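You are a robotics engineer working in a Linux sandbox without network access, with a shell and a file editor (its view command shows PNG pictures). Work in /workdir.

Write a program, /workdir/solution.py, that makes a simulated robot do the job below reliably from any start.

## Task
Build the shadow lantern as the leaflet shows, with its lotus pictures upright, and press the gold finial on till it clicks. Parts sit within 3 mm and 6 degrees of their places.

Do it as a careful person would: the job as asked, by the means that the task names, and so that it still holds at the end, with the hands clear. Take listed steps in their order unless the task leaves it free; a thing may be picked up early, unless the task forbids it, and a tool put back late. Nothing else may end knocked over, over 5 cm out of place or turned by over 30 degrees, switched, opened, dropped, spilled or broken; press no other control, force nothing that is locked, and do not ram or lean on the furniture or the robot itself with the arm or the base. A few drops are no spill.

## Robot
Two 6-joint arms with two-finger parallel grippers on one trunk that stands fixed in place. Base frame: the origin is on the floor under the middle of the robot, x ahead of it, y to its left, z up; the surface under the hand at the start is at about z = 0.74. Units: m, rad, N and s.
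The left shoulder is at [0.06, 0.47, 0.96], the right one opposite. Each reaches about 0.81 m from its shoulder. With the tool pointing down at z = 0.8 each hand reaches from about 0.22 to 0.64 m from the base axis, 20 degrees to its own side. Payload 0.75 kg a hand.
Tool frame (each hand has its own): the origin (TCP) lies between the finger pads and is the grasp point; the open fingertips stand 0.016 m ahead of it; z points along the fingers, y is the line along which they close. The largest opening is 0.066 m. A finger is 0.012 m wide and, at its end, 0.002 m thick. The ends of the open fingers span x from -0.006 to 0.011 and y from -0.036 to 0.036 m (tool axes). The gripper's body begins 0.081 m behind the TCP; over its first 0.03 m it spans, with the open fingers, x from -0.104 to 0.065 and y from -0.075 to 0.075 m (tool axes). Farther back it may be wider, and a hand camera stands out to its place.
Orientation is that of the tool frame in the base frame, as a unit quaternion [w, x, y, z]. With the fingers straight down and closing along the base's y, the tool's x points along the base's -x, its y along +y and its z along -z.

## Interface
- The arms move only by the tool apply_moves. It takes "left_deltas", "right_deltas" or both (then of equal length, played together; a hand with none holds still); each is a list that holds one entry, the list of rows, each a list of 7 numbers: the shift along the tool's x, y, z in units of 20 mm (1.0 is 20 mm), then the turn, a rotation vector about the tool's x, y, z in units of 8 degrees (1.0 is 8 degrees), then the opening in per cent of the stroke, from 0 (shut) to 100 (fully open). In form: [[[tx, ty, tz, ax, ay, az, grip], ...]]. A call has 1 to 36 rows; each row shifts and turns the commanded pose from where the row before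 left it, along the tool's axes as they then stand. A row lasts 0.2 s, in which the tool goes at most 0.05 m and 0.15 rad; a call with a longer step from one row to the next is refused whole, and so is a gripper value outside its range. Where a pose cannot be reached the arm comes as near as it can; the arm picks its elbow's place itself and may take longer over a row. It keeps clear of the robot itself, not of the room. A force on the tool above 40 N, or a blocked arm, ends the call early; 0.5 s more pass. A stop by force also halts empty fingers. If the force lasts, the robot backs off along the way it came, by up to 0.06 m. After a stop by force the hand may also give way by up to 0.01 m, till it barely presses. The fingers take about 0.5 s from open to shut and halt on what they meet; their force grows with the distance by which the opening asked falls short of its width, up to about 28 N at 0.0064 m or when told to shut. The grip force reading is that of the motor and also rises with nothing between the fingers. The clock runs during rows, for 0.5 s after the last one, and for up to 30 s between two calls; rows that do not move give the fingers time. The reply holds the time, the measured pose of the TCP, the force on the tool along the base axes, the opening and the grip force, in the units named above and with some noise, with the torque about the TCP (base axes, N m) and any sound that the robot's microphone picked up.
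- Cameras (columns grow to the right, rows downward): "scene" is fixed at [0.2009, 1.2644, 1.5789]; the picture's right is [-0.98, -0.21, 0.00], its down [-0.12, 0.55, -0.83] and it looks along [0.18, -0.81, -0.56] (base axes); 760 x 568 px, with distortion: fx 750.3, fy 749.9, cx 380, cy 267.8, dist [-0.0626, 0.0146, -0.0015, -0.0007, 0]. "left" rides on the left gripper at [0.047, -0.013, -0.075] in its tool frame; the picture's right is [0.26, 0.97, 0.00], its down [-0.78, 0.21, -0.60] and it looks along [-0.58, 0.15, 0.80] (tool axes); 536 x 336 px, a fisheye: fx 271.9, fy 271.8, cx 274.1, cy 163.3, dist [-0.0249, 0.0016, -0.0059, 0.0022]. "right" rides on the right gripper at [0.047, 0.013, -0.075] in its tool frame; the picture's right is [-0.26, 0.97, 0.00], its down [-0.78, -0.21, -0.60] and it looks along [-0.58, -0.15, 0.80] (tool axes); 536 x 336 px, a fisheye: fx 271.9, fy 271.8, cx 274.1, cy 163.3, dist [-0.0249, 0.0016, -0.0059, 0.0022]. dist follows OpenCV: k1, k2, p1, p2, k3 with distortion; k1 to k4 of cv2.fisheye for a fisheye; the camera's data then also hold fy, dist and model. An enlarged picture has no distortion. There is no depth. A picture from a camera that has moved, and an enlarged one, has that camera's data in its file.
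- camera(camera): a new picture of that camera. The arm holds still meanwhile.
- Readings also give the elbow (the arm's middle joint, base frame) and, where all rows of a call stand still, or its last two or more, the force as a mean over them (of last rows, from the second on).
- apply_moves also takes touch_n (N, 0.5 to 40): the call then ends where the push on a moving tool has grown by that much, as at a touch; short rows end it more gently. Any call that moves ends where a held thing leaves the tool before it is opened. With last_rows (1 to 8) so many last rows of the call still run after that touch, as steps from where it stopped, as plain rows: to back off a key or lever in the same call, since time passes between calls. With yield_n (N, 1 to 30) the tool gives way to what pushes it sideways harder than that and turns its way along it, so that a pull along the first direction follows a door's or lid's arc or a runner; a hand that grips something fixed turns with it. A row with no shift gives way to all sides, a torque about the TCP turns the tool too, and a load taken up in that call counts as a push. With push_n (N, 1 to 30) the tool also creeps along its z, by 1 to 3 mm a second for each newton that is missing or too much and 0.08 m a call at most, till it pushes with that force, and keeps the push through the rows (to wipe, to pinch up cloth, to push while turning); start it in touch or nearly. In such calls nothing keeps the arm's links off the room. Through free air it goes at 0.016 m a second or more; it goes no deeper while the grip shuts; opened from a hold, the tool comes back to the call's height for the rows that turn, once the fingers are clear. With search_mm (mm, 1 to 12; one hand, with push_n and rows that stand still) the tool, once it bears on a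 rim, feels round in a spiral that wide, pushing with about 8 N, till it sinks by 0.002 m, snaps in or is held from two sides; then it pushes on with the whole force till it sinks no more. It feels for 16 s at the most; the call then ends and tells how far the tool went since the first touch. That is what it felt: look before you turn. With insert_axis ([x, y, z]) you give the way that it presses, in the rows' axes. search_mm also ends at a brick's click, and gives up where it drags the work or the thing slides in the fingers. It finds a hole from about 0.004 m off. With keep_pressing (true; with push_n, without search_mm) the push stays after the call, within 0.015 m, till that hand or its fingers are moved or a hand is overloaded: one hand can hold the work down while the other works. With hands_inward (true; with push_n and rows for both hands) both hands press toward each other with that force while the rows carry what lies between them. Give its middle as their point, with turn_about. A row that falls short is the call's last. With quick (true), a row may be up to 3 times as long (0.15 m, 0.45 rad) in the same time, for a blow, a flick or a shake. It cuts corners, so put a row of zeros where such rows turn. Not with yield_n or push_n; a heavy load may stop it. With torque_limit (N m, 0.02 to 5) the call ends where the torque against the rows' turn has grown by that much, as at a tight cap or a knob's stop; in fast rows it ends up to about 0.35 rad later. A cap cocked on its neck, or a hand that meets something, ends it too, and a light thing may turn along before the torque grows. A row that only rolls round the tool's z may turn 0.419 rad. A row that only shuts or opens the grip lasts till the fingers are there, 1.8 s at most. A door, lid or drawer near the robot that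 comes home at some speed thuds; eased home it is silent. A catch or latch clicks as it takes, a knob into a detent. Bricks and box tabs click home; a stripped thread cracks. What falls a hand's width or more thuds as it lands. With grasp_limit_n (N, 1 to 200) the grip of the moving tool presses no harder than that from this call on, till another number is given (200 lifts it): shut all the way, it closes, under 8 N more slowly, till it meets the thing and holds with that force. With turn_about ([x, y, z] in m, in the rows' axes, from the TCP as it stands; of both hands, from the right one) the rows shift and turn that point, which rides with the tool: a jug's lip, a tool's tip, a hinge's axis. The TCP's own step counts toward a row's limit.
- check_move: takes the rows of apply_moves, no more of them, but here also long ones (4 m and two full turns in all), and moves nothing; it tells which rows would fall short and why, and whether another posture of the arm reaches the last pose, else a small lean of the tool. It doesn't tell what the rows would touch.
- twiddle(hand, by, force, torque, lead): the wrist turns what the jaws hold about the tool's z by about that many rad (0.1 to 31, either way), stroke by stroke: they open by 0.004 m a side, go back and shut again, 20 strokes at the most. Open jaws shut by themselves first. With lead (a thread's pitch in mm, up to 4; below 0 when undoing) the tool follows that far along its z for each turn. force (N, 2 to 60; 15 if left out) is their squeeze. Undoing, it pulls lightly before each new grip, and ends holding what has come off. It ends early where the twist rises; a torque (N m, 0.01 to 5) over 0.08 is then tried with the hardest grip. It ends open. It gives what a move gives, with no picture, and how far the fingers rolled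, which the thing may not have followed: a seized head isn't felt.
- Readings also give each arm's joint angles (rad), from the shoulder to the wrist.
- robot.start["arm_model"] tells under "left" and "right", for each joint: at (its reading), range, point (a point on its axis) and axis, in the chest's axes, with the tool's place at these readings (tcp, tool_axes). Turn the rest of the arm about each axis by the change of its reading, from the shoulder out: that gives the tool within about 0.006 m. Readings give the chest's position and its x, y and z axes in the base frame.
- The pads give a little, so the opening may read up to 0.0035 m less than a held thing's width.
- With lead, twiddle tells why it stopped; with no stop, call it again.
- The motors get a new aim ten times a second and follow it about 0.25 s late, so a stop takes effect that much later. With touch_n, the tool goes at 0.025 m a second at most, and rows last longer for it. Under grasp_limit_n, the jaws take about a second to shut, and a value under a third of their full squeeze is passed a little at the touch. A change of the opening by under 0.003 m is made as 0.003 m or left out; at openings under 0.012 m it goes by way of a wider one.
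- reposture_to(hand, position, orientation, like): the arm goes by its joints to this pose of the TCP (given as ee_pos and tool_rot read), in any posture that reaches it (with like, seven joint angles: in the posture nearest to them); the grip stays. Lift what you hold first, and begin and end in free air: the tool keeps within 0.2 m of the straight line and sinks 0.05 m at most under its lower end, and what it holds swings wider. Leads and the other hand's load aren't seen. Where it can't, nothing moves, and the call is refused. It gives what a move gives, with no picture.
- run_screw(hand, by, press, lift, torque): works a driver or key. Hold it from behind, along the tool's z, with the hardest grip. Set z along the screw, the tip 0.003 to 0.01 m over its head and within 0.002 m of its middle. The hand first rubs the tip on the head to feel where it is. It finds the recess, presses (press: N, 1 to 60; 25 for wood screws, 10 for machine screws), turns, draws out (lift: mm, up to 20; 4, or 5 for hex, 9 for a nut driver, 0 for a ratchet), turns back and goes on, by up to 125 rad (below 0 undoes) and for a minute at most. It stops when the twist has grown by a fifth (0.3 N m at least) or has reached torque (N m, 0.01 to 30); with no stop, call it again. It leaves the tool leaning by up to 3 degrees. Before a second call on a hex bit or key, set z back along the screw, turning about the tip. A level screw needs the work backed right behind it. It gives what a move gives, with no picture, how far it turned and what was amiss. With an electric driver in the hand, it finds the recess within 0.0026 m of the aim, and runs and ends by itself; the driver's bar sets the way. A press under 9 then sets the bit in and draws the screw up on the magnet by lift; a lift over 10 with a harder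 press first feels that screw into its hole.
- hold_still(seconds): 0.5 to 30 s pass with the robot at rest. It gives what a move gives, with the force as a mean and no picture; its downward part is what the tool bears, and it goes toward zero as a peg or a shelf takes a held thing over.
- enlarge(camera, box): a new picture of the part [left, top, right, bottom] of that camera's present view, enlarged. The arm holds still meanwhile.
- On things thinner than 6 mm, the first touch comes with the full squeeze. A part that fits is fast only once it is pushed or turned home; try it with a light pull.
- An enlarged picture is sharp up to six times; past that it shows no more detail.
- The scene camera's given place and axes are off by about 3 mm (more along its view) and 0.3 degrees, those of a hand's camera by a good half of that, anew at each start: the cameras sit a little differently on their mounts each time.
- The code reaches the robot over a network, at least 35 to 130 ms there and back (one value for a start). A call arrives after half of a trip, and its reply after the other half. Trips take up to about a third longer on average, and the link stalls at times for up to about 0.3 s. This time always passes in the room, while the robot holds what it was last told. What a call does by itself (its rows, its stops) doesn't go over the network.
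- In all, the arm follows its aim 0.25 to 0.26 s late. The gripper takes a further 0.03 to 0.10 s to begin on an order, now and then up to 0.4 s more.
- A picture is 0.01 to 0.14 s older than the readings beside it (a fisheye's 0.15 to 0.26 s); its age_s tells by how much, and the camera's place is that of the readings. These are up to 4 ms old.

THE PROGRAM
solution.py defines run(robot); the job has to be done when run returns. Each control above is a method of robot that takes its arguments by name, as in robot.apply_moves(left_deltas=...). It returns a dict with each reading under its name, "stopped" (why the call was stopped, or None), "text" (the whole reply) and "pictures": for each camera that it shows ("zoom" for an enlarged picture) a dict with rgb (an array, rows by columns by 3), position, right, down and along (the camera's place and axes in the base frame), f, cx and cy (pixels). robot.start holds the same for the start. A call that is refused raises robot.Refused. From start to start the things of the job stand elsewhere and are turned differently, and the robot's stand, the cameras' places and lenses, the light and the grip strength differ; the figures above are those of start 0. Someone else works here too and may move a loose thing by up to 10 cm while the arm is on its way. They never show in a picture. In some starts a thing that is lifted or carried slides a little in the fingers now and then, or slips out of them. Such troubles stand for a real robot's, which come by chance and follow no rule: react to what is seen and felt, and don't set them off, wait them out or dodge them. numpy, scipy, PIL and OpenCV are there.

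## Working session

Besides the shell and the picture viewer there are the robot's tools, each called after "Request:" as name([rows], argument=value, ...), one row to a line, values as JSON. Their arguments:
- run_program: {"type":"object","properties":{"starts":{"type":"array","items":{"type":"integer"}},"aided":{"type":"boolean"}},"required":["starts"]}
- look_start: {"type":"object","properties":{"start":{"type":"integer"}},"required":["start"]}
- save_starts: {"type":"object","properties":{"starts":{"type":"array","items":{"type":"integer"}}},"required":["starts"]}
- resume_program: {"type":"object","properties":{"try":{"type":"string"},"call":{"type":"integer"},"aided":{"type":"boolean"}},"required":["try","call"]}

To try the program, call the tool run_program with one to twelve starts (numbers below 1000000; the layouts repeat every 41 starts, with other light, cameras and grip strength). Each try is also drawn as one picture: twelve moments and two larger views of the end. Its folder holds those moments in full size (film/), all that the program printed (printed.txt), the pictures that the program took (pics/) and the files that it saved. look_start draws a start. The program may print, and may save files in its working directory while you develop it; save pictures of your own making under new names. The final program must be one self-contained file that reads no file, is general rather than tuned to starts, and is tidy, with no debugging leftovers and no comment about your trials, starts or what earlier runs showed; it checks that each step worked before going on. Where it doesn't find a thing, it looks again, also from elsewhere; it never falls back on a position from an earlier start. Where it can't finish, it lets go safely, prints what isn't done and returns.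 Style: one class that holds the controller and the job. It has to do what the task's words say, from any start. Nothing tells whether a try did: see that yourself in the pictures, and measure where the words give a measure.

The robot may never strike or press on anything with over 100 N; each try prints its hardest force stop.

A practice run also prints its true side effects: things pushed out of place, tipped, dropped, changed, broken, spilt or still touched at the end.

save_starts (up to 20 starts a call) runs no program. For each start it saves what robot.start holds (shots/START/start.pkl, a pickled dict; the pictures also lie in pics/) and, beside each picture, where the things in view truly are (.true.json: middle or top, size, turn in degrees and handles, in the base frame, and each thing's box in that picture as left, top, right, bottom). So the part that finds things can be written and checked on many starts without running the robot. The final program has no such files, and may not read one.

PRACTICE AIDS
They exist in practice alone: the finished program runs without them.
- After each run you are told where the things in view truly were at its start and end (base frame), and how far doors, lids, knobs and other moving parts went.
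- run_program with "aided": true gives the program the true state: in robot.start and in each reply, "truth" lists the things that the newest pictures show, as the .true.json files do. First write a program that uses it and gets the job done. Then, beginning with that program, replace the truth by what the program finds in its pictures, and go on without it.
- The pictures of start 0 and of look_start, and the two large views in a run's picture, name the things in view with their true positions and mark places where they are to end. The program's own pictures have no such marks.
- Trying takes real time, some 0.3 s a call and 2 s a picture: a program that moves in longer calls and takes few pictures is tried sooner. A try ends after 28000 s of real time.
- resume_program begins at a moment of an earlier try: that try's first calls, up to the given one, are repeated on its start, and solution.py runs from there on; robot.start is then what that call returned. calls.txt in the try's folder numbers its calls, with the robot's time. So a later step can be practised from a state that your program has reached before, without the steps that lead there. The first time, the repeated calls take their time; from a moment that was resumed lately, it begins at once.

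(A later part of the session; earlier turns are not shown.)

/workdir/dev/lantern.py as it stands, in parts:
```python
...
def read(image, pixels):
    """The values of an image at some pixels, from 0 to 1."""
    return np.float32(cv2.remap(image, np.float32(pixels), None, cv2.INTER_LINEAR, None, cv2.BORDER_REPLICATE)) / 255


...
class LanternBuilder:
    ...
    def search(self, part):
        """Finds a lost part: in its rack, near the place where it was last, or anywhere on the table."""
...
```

View /workdir/tmp/m.png

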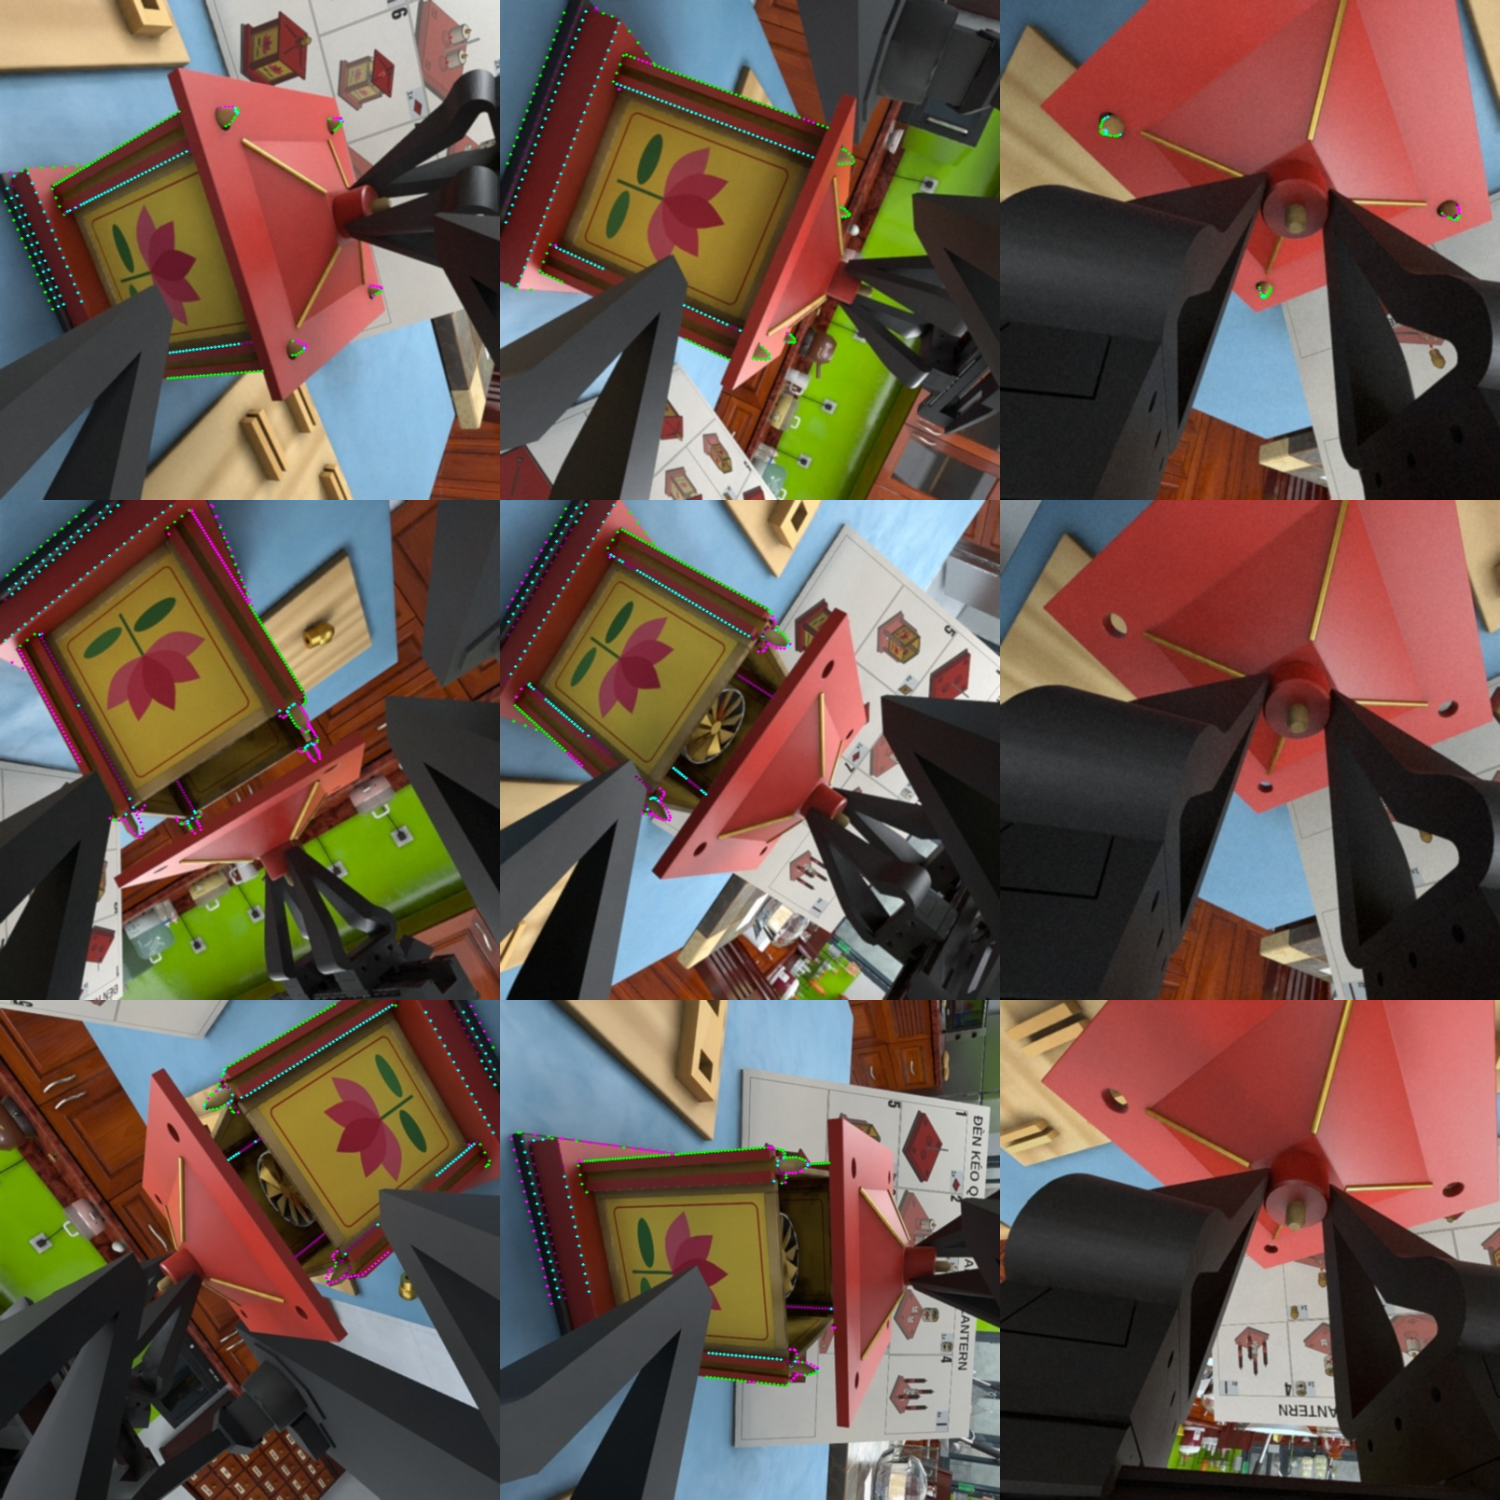

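```bash
cd /workdir && cat src/b_vision.py
```

```text
# Vision: models are sought by their outlines and then fitted to the edges in the pictures.

def colour_maps(image):
    """How much each pixel looks like each of the colours; gold turns greenish where it mirrors something blue."""
    hue, saturation, value = np.moveaxis(cv2.cvtColor(image, cv2.COLOR_RGB2HSV), -1, 0)
    hue = (hue + 90) % 360 - 90
    lit = ramp(value, 0.06, 0.14)
    warm = ramp(hue, 16, 26) * ramp(hue, 80, 65) * lit
    greenish = ramp(hue, 55, 70) * ramp(hue, 170, 150) * ramp(saturation, 0.15, 0.3) * lit
    return [ramp(hue, -45, -30) * ramp(hue, 24, 14) * ramp(saturation, 0.18, 0.3) * lit,
            warm * ramp(saturation, 0.12, 0.22),
            ramp(saturation - 0.08 * warm, 0.28, 0.15) * ramp(value, 0.2, 0.35),
            np.maximum(warm * ramp(saturation, 0.38, 0.58), greenish),
            ramp(value, 0.4, 0.25) * ramp(saturation * value, 0.12, 0.07)]


def white_balance(image):
    """Gains that take the colour cast out of a hand camera's pictures. It is read from the grey fingers, which fill
    much of the lower half and, being dark, show it more strongly than other things."""
    pixels = image[len(image) // 2:].reshape(-1, 3).astype(float)
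    dark = pixels[(pixels.min(1) > 12) & (pixels.max(1) < 110)]
    return np.median(dark / dark.mean(1, keepdims=True), axis=0) ** -0.65


def make_view(name, picture, gains, pose, blockers, hands):
    image = cv2.GaussianBlur(np.minimum(picture["rgb"] * gains + 0.5, 255).astype(np.uint8, "C"), (0, 0), 0.7)
    colours = [np.uint8(255 * shares) for shares in colour_maps(np.float32(image) / 255)]
    return Record(name=name, pose=pose, parent=None, image=image, colours=colours, blockers=blockers, hands=hands,
                  focal=picture["f"], centre=np.array([picture["cx"], picture["cy"]]))


def project(view, points):
    """Pixels and depths of points."""
    local = (points - view.pose[:3, 3]) @ view.pose[:3, :3]
    depth = np.maximum(local[..., 2], MM)
    return view.focal * local[..., :2] / depth[..., None] + view.centre, depth


def in_picture(view, pixels):
    return np.all((pixels > 4) & (pixels < np.array(view.image.shape[1::-1]) - 5), axis=-1)


def read(image, pixels):
    """The values of an image at some pixels, from 0 to 1."""
    return np.float32(cv2.remap(image, np.float32(pixels), None, cv2.INTER_LINEAR, None, cv2.BORDER_REPLICATE)) / 255


def edge_points(view, thing, scene, count=200):
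    """Points on the edges of a thing that the view should show, with their outward normals in the picture."""
    shape, pose = thing.shape, world(thing, view)
    itself, others = body(thing.name, shape, pose), [other for other in scene if other is not thing]
    eye = apply(inverse(pose), view.pose[:3, 3])[0]
    rays = eye - shape.edges[:, 0]
    facing = np.einsum("nkj,nj->nk", shape.edges[:, 2:4], rays / length(rays)[:, None])
    contour = ((facing[:, 0] > 0) != (facing[:, 1] > 0)) & ~shape.rims
    sharp = (shape.edges[:, 2] * shape.edges[:, 3]).sum(1) < 0.6
    drawn = np.flatnonzero(contour | ((facing.min(1) > 0.1) & (sharp | shape.rims)))
    ends = project(view, apply(pose, shape.edges[drawn, :2]))[0]
    spans = np.append(0, np.cumsum(np.minimum(length(ends[:, 0] - ends[:, 1]), 1500)))
    step = np.clip(spans[-1] / count, 2.5, 2000 / count)
    places = np.interp(np.arange(step / 2, spans[-1], step), spans, np.arange(len(spans)))
    index = drawn[places.astype(int)]
    start, end, _, _, outward = np.moveaxis(shape.edges[index], 1, 0)
    local = start + (end - start) * (places % 1)[:, None]
    across = np.cross(local - eye, end - start)
    across *= (np.where((across * outward).sum(1) < 0, -1, 1) / (length(across) + 1e-12))[:, None]
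    points = apply(pose, local)
    pixels, depths = project(view, points)
    normals = (across @ pose[:3, :3].T @ view.pose[:3, :3])[:, :2]
    seen = in_picture(view, pixels) & (depths > 0.02)
    expected = (seen & contour[index]).sum()
    seen[seen] = ~hidden(view.pose[:3, 3], points[seen], [itself, *others, *view.blockers])
    beyond = apply(pose, eye + 2 * (local + across * MM - eye))[seen]
    telling = (contour[index[seen]] & ~hidden(view.pose[:3, 3], beyond, [itself])) | shape.rims[index[seen]]
    return Record(view=view, thing=thing, local=local[seen], points=points[seen], pixels=pixels[seen],
                  scale=view.focal / depths[seen], normals=(normals / (length(normals)[:, None] + 1e-12))[seen],
                  colours=shape.colours[index[seen]], rims=shape.rims[index[seen]], telling=telling,
                  expected=expected)


def match(edges, reach):
    """Finds for each edge point the best edge in the picture within reach (in metres) along its normal."""
    view, normals = edges.view, edges.normals
    edges.reach = int(np.clip(reach * np.median(edges.scale), 3, 40))
    steps = np.arange(-edges.reach - 3, edges.reach + 4.0)
    lines = edges.pixels[:, None] + normals[:, None] * steps[:, None]
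    sideways = normals[:, None, ::-1] * [1.5, -1.5]
    profiles = sum(read(view.image, lines + k * sideways) for k in (-1, 0, 1)) / 3
    contrast = length(profiles[:, 4:-2] - profiles[:, 2:-4])
    inside = read(view.image, lines - normals[:, None] * 1.8 * MM * edges.scale[:, None, None])
    gold = edges.colours == GOLD
    own_colour = np.choose(edges.colours[:, None], colour_maps(profiles))[:, 1:-5]
    own_colour = np.maximum(own_colour, colour_maps(inside)[GOLD][:, 1:-5] * (gold & ~edges.rims)[:, None])
    quality = ramp(contrast / (0.15 + profiles[:, 3:-3].max(2)), 0, 0.15) * (0.1 + 0.9 * own_colour)
    brightness, paleness = profiles.sum(2), profiles.min(2) / (profiles.max(2) + 0.01)
    quality[edges.rims & ~gold] *= (brightness[:, 5:-1] < brightness[:, 1:-5])[edges.rims & ~gold]
    quality[edges.rims & gold] *= ramp(paleness[:, 5:-1] - paleness[:, 1:-5], 0.04, 0.12)[edges.rims & gold]
    peaks = (contrast[:, 1:-1] >= contrast[:, :-2]) & (contrast[:, 1:-1] > contrast[:, 2:])
    scores = quality[:, 1:-1] * peaks * np.exp(-(steps[4:-4] / edges.reach) ** 2)
    rows, best = np.arange(len(scores)), scores.argmax(1) + 1
    before, peak, after = (contrast[rows, best + k] for k in (-1, 0, 1))
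    fine = np.clip(0.5 * (before - after) / np.minimum(before - 2 * peak + after, -1e-6), -0.5, 0.5)
    edges.offsets = steps[best + 3] + fine
    edges.weights = quality[rows, best] * (scores.max(1) > 0) * (quality[rows, best] > 0.2)
    return edges


def matches(views, things, scene, reach):
    found = [edge_points(view, thing, scene) for view in views for thing in things]
    return [match(edges, reach) for edges in found if len(edges.points) > 2]


def fit(views, things, free, scene, reaches=(6 * MM, 3 * MM, 1.5 * MM, 0.8 * MM)):
    """Moves the free nodes, given with the spread of their six coordinates, till the things match the views."""
    nodes = [node for node, _ in free]
    starts = np.array([node.pose for node in nodes])
    prior = np.concatenate([spread for _, spread in free]) ** -2.0
    for reach in reaches:
        found = matches(views, things, scene, reach)
        for round_ in range(5):
            normal = np.diag(prior)
            pull = prior * difference(starts, np.array([node.pose for node in nodes])).ravel()
            for edges in found:
                view, points = edges.view, apply(world(edges.thing, edges.view), edges.local)
                pixels, depths = project(view, points)
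                misses = ((edges.pixels - pixels) * edges.normals).sum(1) + edges.offsets
                outward = (edges.normals * (pixels - view.centre)).sum(1)
                slopes = np.column_stack([view.focal * edges.normals, -outward]) / depths[:, None]
                slopes = slopes @ view.pose[:3, :3].T
                jacobian = np.zeros((len(points), len(prior)))
                for k, node in enumerate(nodes):
                    sign = int(rides_on(edges.thing, node)) - int(view is node)
                    if sign:
                        axes = np.eye(3) if node.parent is None else world(node.parent)[:3, :3]
                        levers = np.cross(points - world(node)[:3, 3], slopes)
                        jacobian[:, 6 * k:6 * k + 6] = sign * np.hstack([slopes @ axes, levers @ axes])
                noise = max(0.6, 0.15 * MM * edges.scale.mean(), edges.reach / 3 * 0.7 ** round_)
                weights = 0.3 * edges.weights / (noise + misses ** 2 / noise) ** 2
                normal = normal + jacobian.T @ (jacobian * weights[:, None])
                pull = pull + jacobian.T @ (weights * misses)
            for node, change in zip(nodes, np.linalg.solve(normal, pull).reshape(-1, 6)):
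                node.pose = nudged(node.pose, change)


def agreement(views, things, scene):
    """The share of the things' outlines and rims that the views bear out; no view outweighs the others."""
    counts = np.zeros((len(views), 3))
    for count, view in zip(counts, views):
        for edges in matches([view], things, scene, MM):
            close = np.abs(edges.offsets) < np.maximum(1, 0.4 * MM * edges.scale)
            count += (ramp(edges.weights, 0.2, 0.5) * close)[edges.telling].sum(), edges.telling.sum(), edges.expected
    hits, total, expected = 60 / np.maximum(counts[:, 1], 60) @ counts
    return hits / max(total, 0.3 * expected, 20)


def seek(views, things, scene, poses, shifts, margin):
    """Tries the first thing at all poses and shifts; returns the poses, each at its best shift, best first."""
    moves = shifts if things[0].parent is None else shifts @ world(things[0].parent)[:3, :3].T
    results = []
    for pose in poses:
        things[0].pose = pose
        contrast, total = np.zeros(len(shifts)), 10
        for view, thing in product(views, things):
            edges = edge_points(view, thing, scene, 80)
            for colour in set(edges.colours[edges.telling]):
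                use = edges.telling & (edges.colours == colour)
                pixels = project(view, edges.points[use, None] + moves)[0]
                step = (edges.normals * np.maximum(margin * edges.scale, 2)[:, None])[use, None]
                change = read(view.colours[colour], pixels - step) - read(view.colours[colour], pixels + step)
                contrast += (change * in_picture(view, pixels)).sum(0)
                total += use.sum()
        results.append((contrast.max() / total, shift(*shifts[contrast.argmax()]) @ pose))
    return [pose for _, pose in sorted(results, key=lambda result: -result[0])]


def patches(views, colour, height, size, scene, count):
    """The places above the table where the views agree on a patch of this colour and size that is not yet known."""
    cell = 0.004
    places = np.stack(np.meshgrid(np.arange(0.17, 0.9, cell), np.arange(-0.58, 0.7, cell), TABLE + height), -1)[:, :, 0]
    votes, voters = np.zeros((2, *places.shape[:2]), np.float32)
    for view in views:
        unknown = np.full(view.image.shape[:2], 255, np.uint8)
        for thing in [*scene, *view.blockers]:
            for item in thing.shape.solids:
                pixels, depths = project(view, apply(world(thing), item.corners))
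                if depths.min() > 0.01:
                    cv2.fillConvexPoly(unknown, cv2.convexHull(pixels.round().astype(np.int32)), 0)
        pixels = project(view, places)[0]
        valid = read(cv2.erode(unknown, np.ones((5, 5))), pixels) * in_picture(view, pixels)
        votes += valid * read(view.colours[colour], pixels)
        voters += valid
    cells = round(size / cell) | 1
    shares = votes / (voters + 0.5)
    scores = cv2.blur(shares, (cells, cells)) - 0.7 * cv2.blur(shares, (3 * cells, 3 * cells))
    found = []
    while len(found) < count and scores.max() > 0.12:
        found.append(places[np.unravel_index(scores.argmax(), scores.shape)])
        scores[length(places - found[-1]) < max(size, 0.03)] = 0
    return found
```

```bash
cd /workdir && python3 - <<'E'
import glob,re,collections,numpy as np
S=collections.defaultdict(list)
for f in sorted(glob.glob('runs/04[19]_start*/log.txt')):
    L=open(f).read().split('\n'); last={}
    for l in L:
        m=re.search(r'agree (\w+(?: \w+)*?) (\d\.\d\d) \[(.*)\]',l)
        if m: last[('car' if m.group(1)=='base' or (last.get('part') and m.group(1).startswith('roof') ) else 'part')]=(m.group(1),float(m.group(2)),m.group(3).count('v'))
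        m=re.search(r'sight_load (\w+) (.*?) -> (\w+)',l)
        if m:
            S[m.group(2)].append((last.get('part',(0,np.nan,0))[1],last.get('car',(0,np.nan,0))[1],last.get('part',(0,0,0))[2],m.group(3)=='True',f.split('/')[1]))
            last={}
for k,v in S.items():
    for n in (2,3):
        a=np.array([x[:2] for x in v if x[2]==n])
        if len(a): print(k,n,len(a),'fail',sum(not x[3] for x in v if x[2]==n),'part',np.nanpercentile(a[:,0],[0,5,25,50]).round(2),'carrier',np.nanpercentile(a[:,1],[0,5,25,50]).round(2) if np.isfinite(a[:,1]).any() else '')
import itertools
for r,g in itertools.groupby(S['roof'],key=lambda x:x[4]): print(r,[(x[1],x[2]) for x in g])
E
```

```text
tea light 2 50 fail 9 part [0.34 0.4  0.53 0.64] carrier [0.66 0.68 0.75 0.82]
tea light 3 61 fail 4 part [0.41 0.5  0.63 0.73] carrier [0.02 0.73 0.84 0.91]
drum 2 46 fail 0 part [0.57 0.65 0.72 0.76] carrier [0.74 0.76 0.81 0.84]
drum 3 24 fail 0 part [0.46 0.62 0.68 0.72] carrier [0.67 0.79 0.83 0.86]
post 2 96 fail 0 part [0.61 0.74 0.84 0.91] carrier [0.61 0.71 0.77 0.84]
post 3 92 fail 0 part [0.76 0.8  0.89 0.91] carrier [0.74 0.79 0.83 0.86]
panel 2 186 fail 16 part [0.22 0.58 0.76 0.85] carrier [0.33 0.43 0.65 0.78]
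panel 3 114 fail 2 part [0.69 0.76 0.83 0.86] carrier [0.43 0.58 0.77 0.84]
None 3 35 fail 0 part [0.79 0.84 0.88 0.91] carrier 
roof 2 36 fail 25 part [0.67 0.68 0.74 0.82] carrier [0.2  0.27 0.34 0.4 ]
roof 3 64 fail 15 part [0.59 0.63 0.68 0.73] carrier [0.25 0.38 0.47 0.62]
finial 2 23 fail 11 part [0.54 0.55 0.66 0.75] carrier [0.29 0.29 0.38 0.46]
finial 3 34 fail 0 part [0.66 0.7  0.74 0.78] carrier [0.48 0.5  0.55 0.66]
stand 2 40 fail 0 part [0.78 0.79 0.86 0.92] carrier 
stand 3 3 fail 0 part [0.91 0.91 0.92 0.92] carrier 
041_start30 [(0.75, 3), (0.33, 2), (0.51, 3)]
041_start31 [(0.81, 3), (0.61, 2)]
041_start32 [(0.78, 3), (0.63, 2)]
041_start33 [(0.74, 3), (0.38, 2), (0.47, 3)]
041_start34 [(0.73, 3), (0.38, 2), (0.47, 3)]
041_start35 [(0.83, 3), (0.85, 2)]
041_start36 [(0.86, 3), (0.57, 2)]
041_start37 [(0.76, 3), (0.36, 2), (0.6, 3)]
041_start38 [(0.86, 3), (0.38, 2), (0.44, 3), (0.8, 3), (0.37, 2), (0.56, 3)]
041_start39 [(0.75, 3), (0.45, 2), (0.63, 3)]
041_start40 [(0.85, 3), (0.48, 2)]
049_start15 [(0.88, 3), (0.37, 2), (0.44, 3), (0.68, 3), (0.42, 2), (0.42, 3), (0.6, 3), (0.41, 2), (0.44, 3), (0.7, 3), (0.39, 2), (0.4, 3), (0.37, 3), (0.57, 3), (0.54, 3), (0.33, 2), (0.39, 3), (0.64, 3), (0.27, 2), (0.34, 3), (0.57, 3), (0.2, 2), (0.25, 3), (0.77, 3), (0.27, 2), (0.46, 3)]
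049_start414 [(0.75, 3), (0.49, 2)]
049_start511 [(0.83, 3), (0.47, 2)]
049_start535 [(0.78, 3), (0.45, 2), (0.57, 3)]
049_start539 [(0.84, 3), (0.49, 2)]
049_start542 [(0.78, 3), (0.61, 2)]
049_start547 [(0.73, 3), (0.49, 2)]
049_start554 [(0.54, 3), (0.32, 2), (0.38, 3), (0.67, 3), (0.34, 2), (0.41, 3), (0.4, 3), (0.52, 3), (0.32, 2), (0.47, 3)]
049_start560 [(0.64, 3), (0.39, 2), (0.55, 3)]
049_start563 [(0.82, 3), (0.43, 2), (0.44, 3), (0.67, 3), (0.34, 2), (0.41, 3), (0.73, 3), (0.31, 2), (0.41, 3), (0.8, 3), (0.41, 2), (0.52, 3)]
049_start597 [(0.86, 3), (0.58, 2)]
049_start601 [(0.69, 3), (0.4, 2), (0.47, 3)]
```

```bash
cd /workdir && cat tmp/off.py; cat tmp/ed.py; sed -n 1,400p src/c_kinds.py
```

```text
import sys,glob,pickle,time; sys.path.insert(0,'/workdir/dev')
from lantern import *
import lantern as L
np.set_printoptions(precision=1,suppress=True,linewidth=220)
ST=pickle.load(open('/workdir/shots/0/start.pkl','rb'))
WB=[1]
def load(d,i,b):
    m=pickle.load(open('%s/v/%03d.pkl'%(d,i),'rb')); rgb=cv2.imread('%s/v/%03d.png'%(d,i))[...,::-1]
    for a in b.arms:
        a.__dict__.update(m['arms'][a.name]); a.pose=forward(a,a.joints); a.wish=a.joints
    arm=b.arms[m['arm']=='right']; arm.gains=white_balance(cv2.imread('%s/pics/000_%s.png'%(d,arm.name))[...,::-1])**WB[0]
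    b.robot=Record(enlarge=lambda **k:{'pictures':{'zoom':dict(m,rgb=rgb)}})
    v=b.enlarge(arm,0,0,1); v.pose=m['pose']; v.name='v%d'%i; v.meta=m; return v
def builder(): return LanternBuilder(Record(start=ST))
def truth(d):
    t=pickle.load(open(d+'/sight.pkl','rb')); b=[x for x in t[3] if x['name']=='lantern base'][0]
    Bt=shift(*b['centre'][:2],TABLE)@turn(Z,np.radians(b['yaw'])); M=t[2]@inverse(Bt)
    if M[0,0]<0: M=t[2]@turn(Z,np.pi)@inverse(Bt)
    out=[dict(x,at=apply(M,np.array(x['centre']))[0]) for x in t[3]]
    return t[2],out
def overlay(v,things,scene,reach=MM,scale=1):
    im=cv2.resize(v.image[...,::-1].copy(),None,fx=scale,fy=scale,interpolation=cv2.INTER_CUBIC)
    for e in matches([v],things,scene,reach):
        ok=(e.weights>.3)&(np.abs(e.offsets)<np.maximum(1,.4*MM*e.scale))
        for p,o,t in zip(e.pixels,ok,e.telling): cv2.circle(im,tuple(np.round(((p+.5)*scale-.5)*8).astype(int).tolist()),8,((0,255,0) if o else (255,0,255)) if t else ((255,255,0) if o else (128,0,128)),-1,cv2.LINE_AA,3)
    return im
def grid(ims,cols,out='/workdir/tmp/m.png',size=None):
    if size: ims=[cv2.resize(i,(size,size),interpolation=cv2.INTER_AREA) for i in ims]
    ims=ims+[ims[0]*0]*(-len(ims)%cols); cv2.imwrite(out,np.vstack([np.hstack(ims[i:i+cols]) for i in range(0,len(ims),cols)]))

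SHAPES={'base':BASE,'leaflet':LEAFLET,'post board':BOARD,'panel board':BOARD,'post rack':POST_RACK,'panel rack':PANEL_RACK}
def scene_of(b,v):
    """rebuilds b.things as they were at view v"""
    P={p.name:p for p in b.parts}; P['base']=b.base; b.things=[]
    for n,T,par in v.meta['things']:
        t=P.get(n) or body(n,SHAPES[n]); t.pose=T; t.parent=None; b.things.append(t)
    P.update({t.name:t for t in b.things}); P.update({a.name:a for a in b.arms})
    for n,T,par in v.meta['things']:
        if par: attach(P[n],P[par])
    return P
def true_of(v,part):
    ts=[t for t in v.meta['truth'] or [] if part.name[:-2] in t['name'] and 'board' not in t['name']]
    return min(ts,key=lambda t:length(t['centre']-middle(part))) if ts else None
def sub(f,a,b,n=1):
    import glob
    f=glob.glob('/workdir/src/%s_*.py'%f)[0] if len(f)==1 else '/workdir/'+f
    s=open(f).read(); assert s.count(a)==n,(f,a,s.count(a)); open(f,'w').write(s.replace(a,b))
def cut(f,a,b,new):
    import glob
    f=glob.glob('/workdir/src/%s_*.py'%f)[0] if len(f)==1 else '/workdir/'+f
    s=open(f).read(); assert s.count(a)==1,(f,a,s.count(a)); i=s.index(a); j=len(s) if b is None else s.index(b,i+1); open(f,'w').write(s[:i]+new+s[j:])
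def add(f,new):
    import glob
    open(glob.glob('/workdir/src/%s_*.py'%f)[0],'a').write(new)


# Helpers for looking.

LOOSE_THINGS = [body("loose things", model(solid(block(2000, 3000, 600, LAYER / MM, 500), spacing=3000)))]
UNSURVEYED = [body("unsurveyed table", model(solid(block(900, 2000, 600, 925, 620), spacing=3000))),
              body("unsurveyed back", model(solid(block(500, 2000, 600, 1020, 830), spacing=3000)))]


def spread(level, height, tilt, yaw):
    """How far a pose may be off: along x and y and along z in millimetres, in tilt and in yaw in degrees."""
    return np.array([level * MM, level * MM, height * MM, tilt * DEGREE, tilt * DEGREE, yaw * DEGREE])


def yawed(pose, first, last, step):
    """A pose turned about the vertical through its origin by a range of angles in degrees."""
    return [nudged(pose, [0, 0, 0, 0, 0, angle * DEGREE]) for angle in np.arange(first, last + step / 2, step)]


def leaning(pose):
    """A pose, and others that lean a little to each side."""
    return [nudged(pose, [0, 0, 0, x * DEGREE, y * DEGREE, 0]) for x, y in ((0, 0), (2, 0), (-2, 0), (0, 2), (0, -2))]


def around(centre, radius):
    """Points that mark out a level square."""
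    return centre + radius * np.array([[0, 0, 0], [1, 0, 0], [-1, 0, 0], [0, 1, 0], [0, -1, 0]])


def middle(thing):
    return apply(world(thing), thing.shape.centre)[0]


def outline(thing, margin=0.0):
    """The corners of a box round a thing."""
    ends = zip(thing.shape.low - margin, thing.shape.high + margin)
    return apply(world(thing), np.array(list(product(*ends))))


def make_arm(name, start):
    picture = start["pictures"][name]
    camera = shift(*picture["position"])
    camera[:3, :3] = Rotation.from_matrix(np.column_stack([picture[k] for k in ("right", "down", "along")])).as_matrix()
    mount = inverse(make_pose(start[name + "_ee_pos"], start[name + "_tool_rot"])) @ camera
    given = Record(footing=shift(0.06, 0.47 if name == "left" else -0.47, 0.96), mount=mount)
    return Record(name=name, given=given, footing=given.footing, mount=mount, offsets=np.zeros(6), parent=None,
                  shoulder=given.footing[:3, 3], lens=picture, gains=white_balance(picture["rgb"]), load=None,
                  grip=100, rising=np.ones(6, int), lag=np.zeros((2, 6)), reserved=[])


def corrected(arm, errors):
    """An arm's geometry with the errors of its joints' zeros, its camera's mount and its footing."""
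    return Record(offsets=errors[:6], mount=nudged(arm.given.mount, errors[6:12]),
                  footing=nudged(arm.given.footing, errors[12:]))


def make_pose(position, quaternion):
    pose = shift(*position)
    pose[:3, :3] = Rotation.from_quat(np.roll(quaternion, -1)).as_matrix()
    return pose


def row_to(arm, tool):
    """The row that takes the arm's command to a pose. It is given in whole steps of 0.1 mm and 0.04 degrees, which
    the robot adds up without loss, so that the command stays known."""
    units = np.repeat([0.02, 8 * DEGREE], 3)
    row = np.round(200 * difference(inverse(arm.command) @ tool, np.eye(4)) / units) / 200
    arm.command = arm.command @ nudged(np.eye(4), row * units)
    return [*row.tolist(), arm.grip]


def leeway(arm, hand, postures):
    """How much nearer to its platform the robot would let a hand go; it doesn't know of its joints' errors."""
    return clearance(hand, forward(arm.given, postures - arm.offsets), [PLATFORM]) - 5 * MM


def lens_pixels(arm, cameras, points):
    """Where points lie in the hand camera's own fisheye picture."""
    local = apply(inverse(cameras), points)
    radii = length(local[..., :2])[..., None] + 1e-9
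    angles = local[..., :2] / radii * np.arctan2(radii, local[..., 2:])
    return arm.lens["f"] * angles + [arm.lens["cx"], arm.lens["cy"]]


def cut_off(arm, cameras, points):
    """Which points lie outside the hand camera's picture or behind its own fingers."""
    pixels, width = lens_pixels(arm, cameras, points), round(arm.width / MM)
    local = apply(arm.mount @ inverse(cameras), points).reshape(-1, 3)
    behind = hidden(arm.mount[:3, 3], local, [body("fingers", fingers(width, width))]).reshape(len(cameras), -1)
    return behind | (np.abs(pixels - [arm.lens["cx"], arm.lens["cy"]]).max(-1) > 0.95 * arm.lens["cy"])


def in_band(arm, cameras, points):
    """Which points lie in the band of the hand camera's view that the fingers leave free."""
    across, down = np.moveaxis(lens_pixels(arm, cameras, points), -1, 0)
    return (np.abs(across - arm.lens["cx"]) < 0.66 * arm.lens["f"]) & (down > 0) & (down < arm.lens["cy"])


def directions(eyes, points):
    rays = eyes[..., None, :] - points
    return rays / length(rays)[..., None]


def novelty(arm, centre, earlier, cameras, postures):
    """A merit for cameras that look at a point from other sides and postures than earlier ones."""
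    if not earlier:
        return 0
    before = (forward(arm, np.array(earlier)) @ arm.mount)[:, :3, 3]
    sides = length(directions(cameras[:, :3, 3], centre) - directions(before, centre)[:, 0])
    return (2 * sides + 0.6 * np.minimum(length(postures[:, None] - np.array(earlier)), 2.5)).min(1)


def showing(views, thing, scene, count=5):
    """The views that show a thing best."""
    points = apply(world(thing), (thing.shape.corners[::3] + thing.shape.centre) / 2)
    ratings = []
    for view in views:
        pixels, depths = project(view, points)
        seen = in_picture(view, pixels)
        seen[seen] = ~hidden(view.pose[:3, 3], points[seen], [x for x in scene if x is not thing] + view.blockers)
        ratings.append(seen.mean() * view.focal / length(points.mean(0) - view.pose[:3, 3]))
    return [views[k] for k in np.argsort(ratings)[::-1][:count] if ratings[k] > 0]


def resting(shape, rotation, x, y, floor):
    """The pose in which a shape, so turned, has its middle over a point and just touches the floor."""
    pose = shift(*(np.array([x, y, 0]) - apply(rotation, shape.centre)[0])) @ rotation
    corners = apply(pose, shape.corners)
    return shift(z=(floor(corners) - corners[:, Z]).max()) @ pose


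def stances(tilts, period=360, step=30):
    """Rotations by which a part may lie: tilts of its axis and turns about the vertical, in degrees."""
    return [turn(Z, yaw * DEGREE) @ turn(X, tilt * DEGREE)
            for tilt in tilts for yaw in (range(0, period, step) if tilt % 180 or period < 360 else [0])]


# The kinds of parts and the ways to hold them.

def turns(count):
    return turn(Z, np.arange(count) * 2 * np.pi / count)


def grasps(depth, *holds, swivels=(0,), roll=0):
    """Poses of the tool in a part's frame. A hold gives x and z of the point between the pads, which lies depth
    ahead of the TCP, and the first and last tilt of the tool; all in millimetres and degrees."""
    return np.array([turn(Z, swivel * DEGREE) @ shift(x * MM, 0, z * MM) @ turn(Y, np.pi + tilt * DEGREE)
                     @ turn(Z, (roll + flip) * DEGREE) @ shift(-3 * MM, 0, -depth * MM)
                     for x, z, first, last in holds for tilt in range(first, last + 1, 15)
                     for swivel in swivels for flip in (0, 180)])


def refined(holds):
    """Some holds on a round part together with others that lie between them or are shallower."""
    return np.vstack([turn(Z, swivel * DEGREE) @ holds @ turn(Y, tilt * DEGREE) @ shift(z=-depth * MM)
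                      for swivel, tilt, depth in product((0, 7.5), (0, 7.5), (0, 2.5))])


def span(kind, hold):
    """How thick a part is between the fingers, in whole millimetres."""
    return round(kind.shape.high[Z] / MM) if abs(hold[Z, Y]) > 0.9 else kind.thickness


def opening(thickness, slack):
    """The width, in whole millimetres, that leaves some slack on either side of a part."""
    return min(thickness + 2 * slack, OPEN)


def clear_of(tools, height):
    """How far the tool has to rise from each pose for its fingers to be above a height."""
    return height - apply(tools, fingers(0, 0).corners)[..., Z].min(-1)


def above(tool, height):
    """The pose at a height above the tool's, on a way that stays in the plane between its fingers."""
    across = tool[:3, Y]
    return shift(*height * (np.eye(3)[Z] - across[Z] * across) / (1 - across[Z] ** 2)) @ tool


def headroom(tools, shape, pose, mouth=0.0):
    """How far above each pose of the tool it is free to travel, both with and without the part at its pose."""
    heights = apply(pose, shape.corners)[:, Z]
    return np.maximum(clear_of(tools, max(heights.max(), LAYER)), max(LAYER - heights.min(), mouth)) + 0.022


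def make_seat(name, parent, x, y, z, yaw, mouth):
    """The place of a part on its parent; mouth is how far above it the two first meet."""
    return Record(name=name, kind=KINDS[name], shape=KINDS[name].shape, parent=parent, mouth=mouth * MM, part=None,
                  ready=True, pose=shift(x * MM, y * MM, z * MM) @ turn(Z, yaw * DEGREE))


def make_kind(shape, thickness, symmetry, holds, cues, rests, makeshifts=(), drops=(0,), squeeze=200, slender=False):
    """A kind of part. It looks the same after each of so many turns (symmetry). Makeshifts are holds for tight spots,
    a cue is the colour, height and size of a patch that gives it away, rests are the ways it may lie, drops the
    heights above its seat at which it may be let go, and squeeze is the hardest grip that it bears."""
    return Record(shape=shape, thickness=thickness, turns=turns(symmetry), grasps=holds, cues=cues, stances=rests,
                  makeshifts=makeshifts, drops=drops, squeeze=squeeze, slender=slender)


LIGHT_GRASPS = grasps(10, (0, 25, 0, 135))
FINIAL_GRASPS = grasps(10, (0, 19.5, 0, 135))
KINDS = {
    "tea light": make_kind(LIGHT, 30, 24, LIGHT_GRASPS, [(WHITE, 0.025, 0.022)], stances((0, 70, 90)),
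                           makeshifts=[refined(LIGHT_GRASPS)], drops=(3, 7, 11)),
    "drum": make_kind(DRUM, 58, 24, grasps(4, (0, 42, 0, 75)), [(GOLD, 0.06, 0.045), (WHITE, 0.04, 0.045)],
                      stances((0, 10, 17, 90)), squeeze=6),
    "post": make_kind(POST, 16, 4, grasps(3, (0, 128, 0, 75), (0, 108, 30, 90), (0, 70, 60, 90)),
                      [(RED, 0.015, 0.014)], stances([90], step=8), slender=True),
    "panel": make_kind(PANEL, 4, 2, grasps(4, *[(x, 114, 0, 60) for x in (-25, 0, 25)], (44, 112, 30, 90),
                                           (47, 70, 60, 90)),
                       [(GOLD, 0.008, 0.08)], stances([90], step=8), drops=(0, 12, 24), slender=True),
    "roof": make_kind(ROOF, 23, 4, grasps(9, (0, 39, 0, 45), swivels=range(0, 90, 15)), [(RED, 0.025, 0.12)],
                      stances([0], 90, 6)),
    "finial": make_kind(FINIAL, 22, 24, FINIAL_GRASPS, [(GOLD, 0.015, 0.016)], stances((0, 90, 110)),
                        makeshifts=[refined(FINIAL_GRASPS), refined(grasps(10, (0, 17, 90, 90), roll=90))]),
}
MEETINGS = (shift(*np.array(list(product((0.3, 0.38, 0.46), np.arange(-0.2, 0.3, 0.1), (0.86, 0.94)))).T)[:, None]
            @ turns(24)).reshape(-1, 4, 4)
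```

```bash
cd /workdir && cat src/e_survey.py
```

```text
    # Calibration and survey.

    def sight_base(self, view, doubt):
        """The pose of the base in a view whose own pose is in doubt by so many metres, or None."""
        trial, results = body("trial", BASE), []
        if self.base in self.things:
            guesses = [yawed(self.base.pose, -12, 12, 6) if doubt > 0.02 else [self.base.pose]]
        else:
            spots = patches([view], RED, 0.027, 0.13, [], 3)
            guesses = [yawed(shift(x, y, TABLE), first, first + 84, 6) for x, y, _ in spots for first in (-45, -135)]
        known, self.things = self.things, []
        for poses in guesses:
            score = self.locate([view], [trial], poses, doubt, spread(30, 30, 5, 5), 3)
            results.append((score, inverse(view.pose) @ trial.pose))
        self.things = known
        score, seen = max(results, key=lambda result: result[0], default=(0, None))
        return seen if score > 0.55 else None

    def adjust(self, sightings):
        """Finds the arms' errors and the pose of the base that best explain all sightings of the base; tells whether
        they do."""
        start = self.base.pose
        own_priors = [np.full(6, 0.04), spread(2, 2, 0.2, 0.2), spread(2, 2, 0.3, 0.01)]
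        priors = np.concatenate([spread(200, 0.01, 0.001, 30), *own_priors, *own_priors])

        def misses(values):
            result = [values / priors]
            for arm, errors in zip(self.arms, values[6:].reshape(2, -1)):
                true = corrected(arm, errors)
                for joints, seen in sightings[arm.name]:
                    base = forward(true, joints + true.offsets) @ true.mount @ seen
                    result.append(difference(base, nudged(start, values[:6])) / spread(0.4, 0.4, 0.12, 0.12))
            return np.concatenate(result)

        rough = least_squares(misses, 0 * priors, x_scale=priors).x
        values = least_squares(misses, rough, x_scale=priors, loss="soft_l1", f_scale=2).x
        self.base.pose = nudged(start, values[:6])
        for arm, errors in zip(self.arms, values[6:].reshape(2, -1)):
            arm.wish = arm.wish + errors[:6] - arm.offsets
            vars(arm).update(vars(corrected(arm, errors)))
        self.note(self.reply)
        return np.abs(misses(values)).max() < 8

    def gather_sightings(self, arm, sightings, count):
        """Looks at the base from new postures till the arm has so many sightings; tells whether they all agree."""
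        own, earlier, misses = sightings[arm.name], [], 0
        while len(own) < count:
            found = self.base in self.things
            doubt = 0.06 if len(own) < 2 else 0.03 if len(own) < 4 else 0.012
            centre = self.base.pose[:3, 3] + [0, 0, 0.02] if found else np.array([0.45, 0.07, TABLE])
            points = around(centre, 0.1 + doubt if found else 0.25)
            distance, slopes = (0.27, (0, 55)) if own else (0.36, (0, 35))
            self.vantage(arm, points, distance, slopes, partial(novelty, arm, centre, earlier))
            earlier.append(arm.joints)
            view = self.snap(arm, points)
            seen = self.sight_base(view, doubt)
            misses = misses + 1 if seen is None else 0
            if misses == 4:
                return False
            if seen is not None:
                if not found:
                    guess = view.pose @ seen
                    self.base.pose = shift(*guess[:2, 3], TABLE) @ turn(Z, np.arctan2(guess[Y, X], guess[X, X]))
                    self.things.append(self.base)
                own.append((arm.joints - arm.offsets, seen))
                if not self.adjust(sightings):
                    return False
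        return True

    def calibrate(self):
        """Learns from the base where the tools and cameras truly are. The first arm looks once more at the end, so
        that it shows if the base was moved in between."""
        left, right = self.arms
        for _ in range(4):
            self.things, sightings = [], {arm.name: [] for arm in self.arms}
            self.adjust(sightings)
            for arm, count in (left, 8), (right, 9), (left, 9):
                self.park(self.other(arm))
                if not self.gather_sightings(arm, sightings, count):
                    break
            else:
                return
        raise LookupError("the lantern base was not found")

    def overview(self):
        """Pictures of the whole table, each part of it from several sides."""
        views = []
        for arm in self.arms:
            self.park(self.other(arm))
            side = np.sign(arm.shoulder[Y])
            cells = np.array(list(product(np.arange(0.2, 0.7, 0.04), 0.06 + side * np.arange(0, 0.57, 0.04), [TABLE])))
            earlier = []

            def gain(cameras):
                rays = directions(cameras[:, :3, 3], cells)
                worth = in_band(arm, cameras, cells) * ramp(rays[..., Z], 0.55, 0.8)
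                for seen, old_rays in earlier:
                    worth *= 1 - seen * (1 - 0.4 * ramp(length(rays - old_rays), 0, 0.5))
                return worth

            for x, y in (0.33, 0.4), (0.55, 0.4), (0.55, 0.18), (0.33, 0.18), (0.44, 0.3):
                centre = np.array([[x, 0.06 + side * y, TABLE]])
                if self.vantage(arm, centre, 0.36, (0, 40), lambda cameras, _: 25 * gain(cameras).mean(1)):
                    camera = arm.pose @ arm.mount
                    earlier.append((in_band(arm, camera, cells), directions(camera[:3, 3], cells)))
                    views += self.panorama(arm)
        return views

    def floor(self, points):
        """The height of the table, board or base under each of the points."""
        level = points * [1, 1, 0] + [0, 0, TABLE + 0.005]
        heights = np.full(len(points), TABLE)
        for thing in self.things:
            if thing.shape is BOARD or thing.shape is BASE:
                top = TABLE + (0.01 if thing.shape is BOARD else 0.027)
                heights[outside(thing.shape, apply(inverse(thing.pose), level)) < 0] = top
        return heights

    def spots(self, views, cue, count):
        return patches(views, *cue, [thing for thing in self.things if thing.shape is not BOARD], count)

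    def find(self, part, views):
        """Examines the spots where the views suggest a loose part; takes it into the scene if it is there."""
        spots = [(rank, x, y, cue[2]) for cue in part.kind.cues
                 for rank, (x, y, _) in enumerate(self.spots(views, cue, 3))]
        for _, x, y, size in sorted(spots, key=lambda spot: spot[0]):
            poses = [resting(part.shape, stance, x, y, self.floor) for stance in part.kind.stances]
            if self.examine(part, poses, 0.012 + size / 5):
                self.things.append(part)
                return True
        return False

    def find_board(self, views, kind, rack_shape, slots):
        """Looks for the board whose rack holds the parts of a kind."""
        board = body(kind + " board", BOARD)
        parts = [part for part in self.parts if part.kind is KINDS[kind]]
        group = [board, body(kind + " rack", rack_shape, parent=board), *parts]
        for part, slot in zip(parts, slots):
            part.pose, part.parent = shift(*np.array([*slot, 10]) * MM), board
        results = []
        for x, y, _ in self.spots(views, (WOOD, 0.01, 0.24), 3):
            board.pose = shift(x, y, TABLE) @ turn(Z, -np.pi / 2)
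            if self.floor(board.pose[None, :3, 3])[0] == TABLE:
                near = showing(views, board, self.things, 8)
                score = self.locate(near, group, yawed(board.pose, -20, 20, 4), 0.07, spread(10, 2, 0.2, 3), 1)
                results.append((score, board.pose))
        score, board.pose = max(results, key=lambda result: result[0], default=(0, None))
        if score > 0.45:
            board.found = board.pose
            self.things += group

    def find_leaflet(self, views):
        leaflet = body("leaflet", LEAFLET, shift(0.7, self.base.pose[Y, 3], TABLE) @ turn(Z, -np.pi / 2))
        near = showing(views, leaflet, self.things, 8)
        self.locate(near, [leaflet], yawed(leaflet.pose, -24, 24, 6), 0.16, spread(20, 2, 0.3, 5))
        score = self.locate(near, [leaflet], [leaflet.pose], 0.03, spread(10, 2, 0.5, 3))
        if score > 0.3:
            self.things.append(leaflet)

    def relocate(self, thing):
        """Finds the base or a board anew, with what stands in it, in case it has been moved."""
        arm = min(self.arms, key=lambda arm: (arm.load is not None, length(arm.shoulder - middle(thing))))
        group = [thing] + [other for other in self.things if other.parent is thing]
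        before, frame = thing.pose, around(middle(thing), thing.shape.radius + 0.1)
        self.park(self.other(arm))
        for _ in range(2):
            views = self.look_round(arm, around(middle(thing), 0.1), frame, 0.36, (0, 50), 2, group)
            self.locate(views, group, [before, *yawed(before, -30, 30, 5)], 0.11, spread(20, 0.01, 0.001, 5))
            if self.locate(views, group, [thing.pose], 0.02, spread(5, 0.01, 0.001, 3)) > 0.45:
                return
            thing.pose = before

    def take_stock(self):
        """Finds the leaflet, the boards and all parts, looking at the table from new sides while some are missing."""
        views = []
        for _ in range(4):
            views = self.overview() + views[:20]
            known = [thing.name for thing in self.things]
            if "leaflet" not in known:
                self.find_leaflet(views)
            for kind, rack, slots in ("post", POST_RACK, POST_SLOTS), ("panel", PANEL_RACK, PANEL_SLOTS):
                if kind + " board" not in known:
                    self.find_board(views, kind, rack, slots)
            if sum(thing.shape is BOARD or thing.shape is LEAFLET for thing in self.things) == 3:
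                self.keep_out = LOOSE_THINGS
                missing = [part for part in self.parts if part not in self.things]
                if all([self.find(part, views) for part in sorted(missing, key=lambda part: -part.shape.radius)]):
                    return
        raise LookupError("not everything was found on the table")
```

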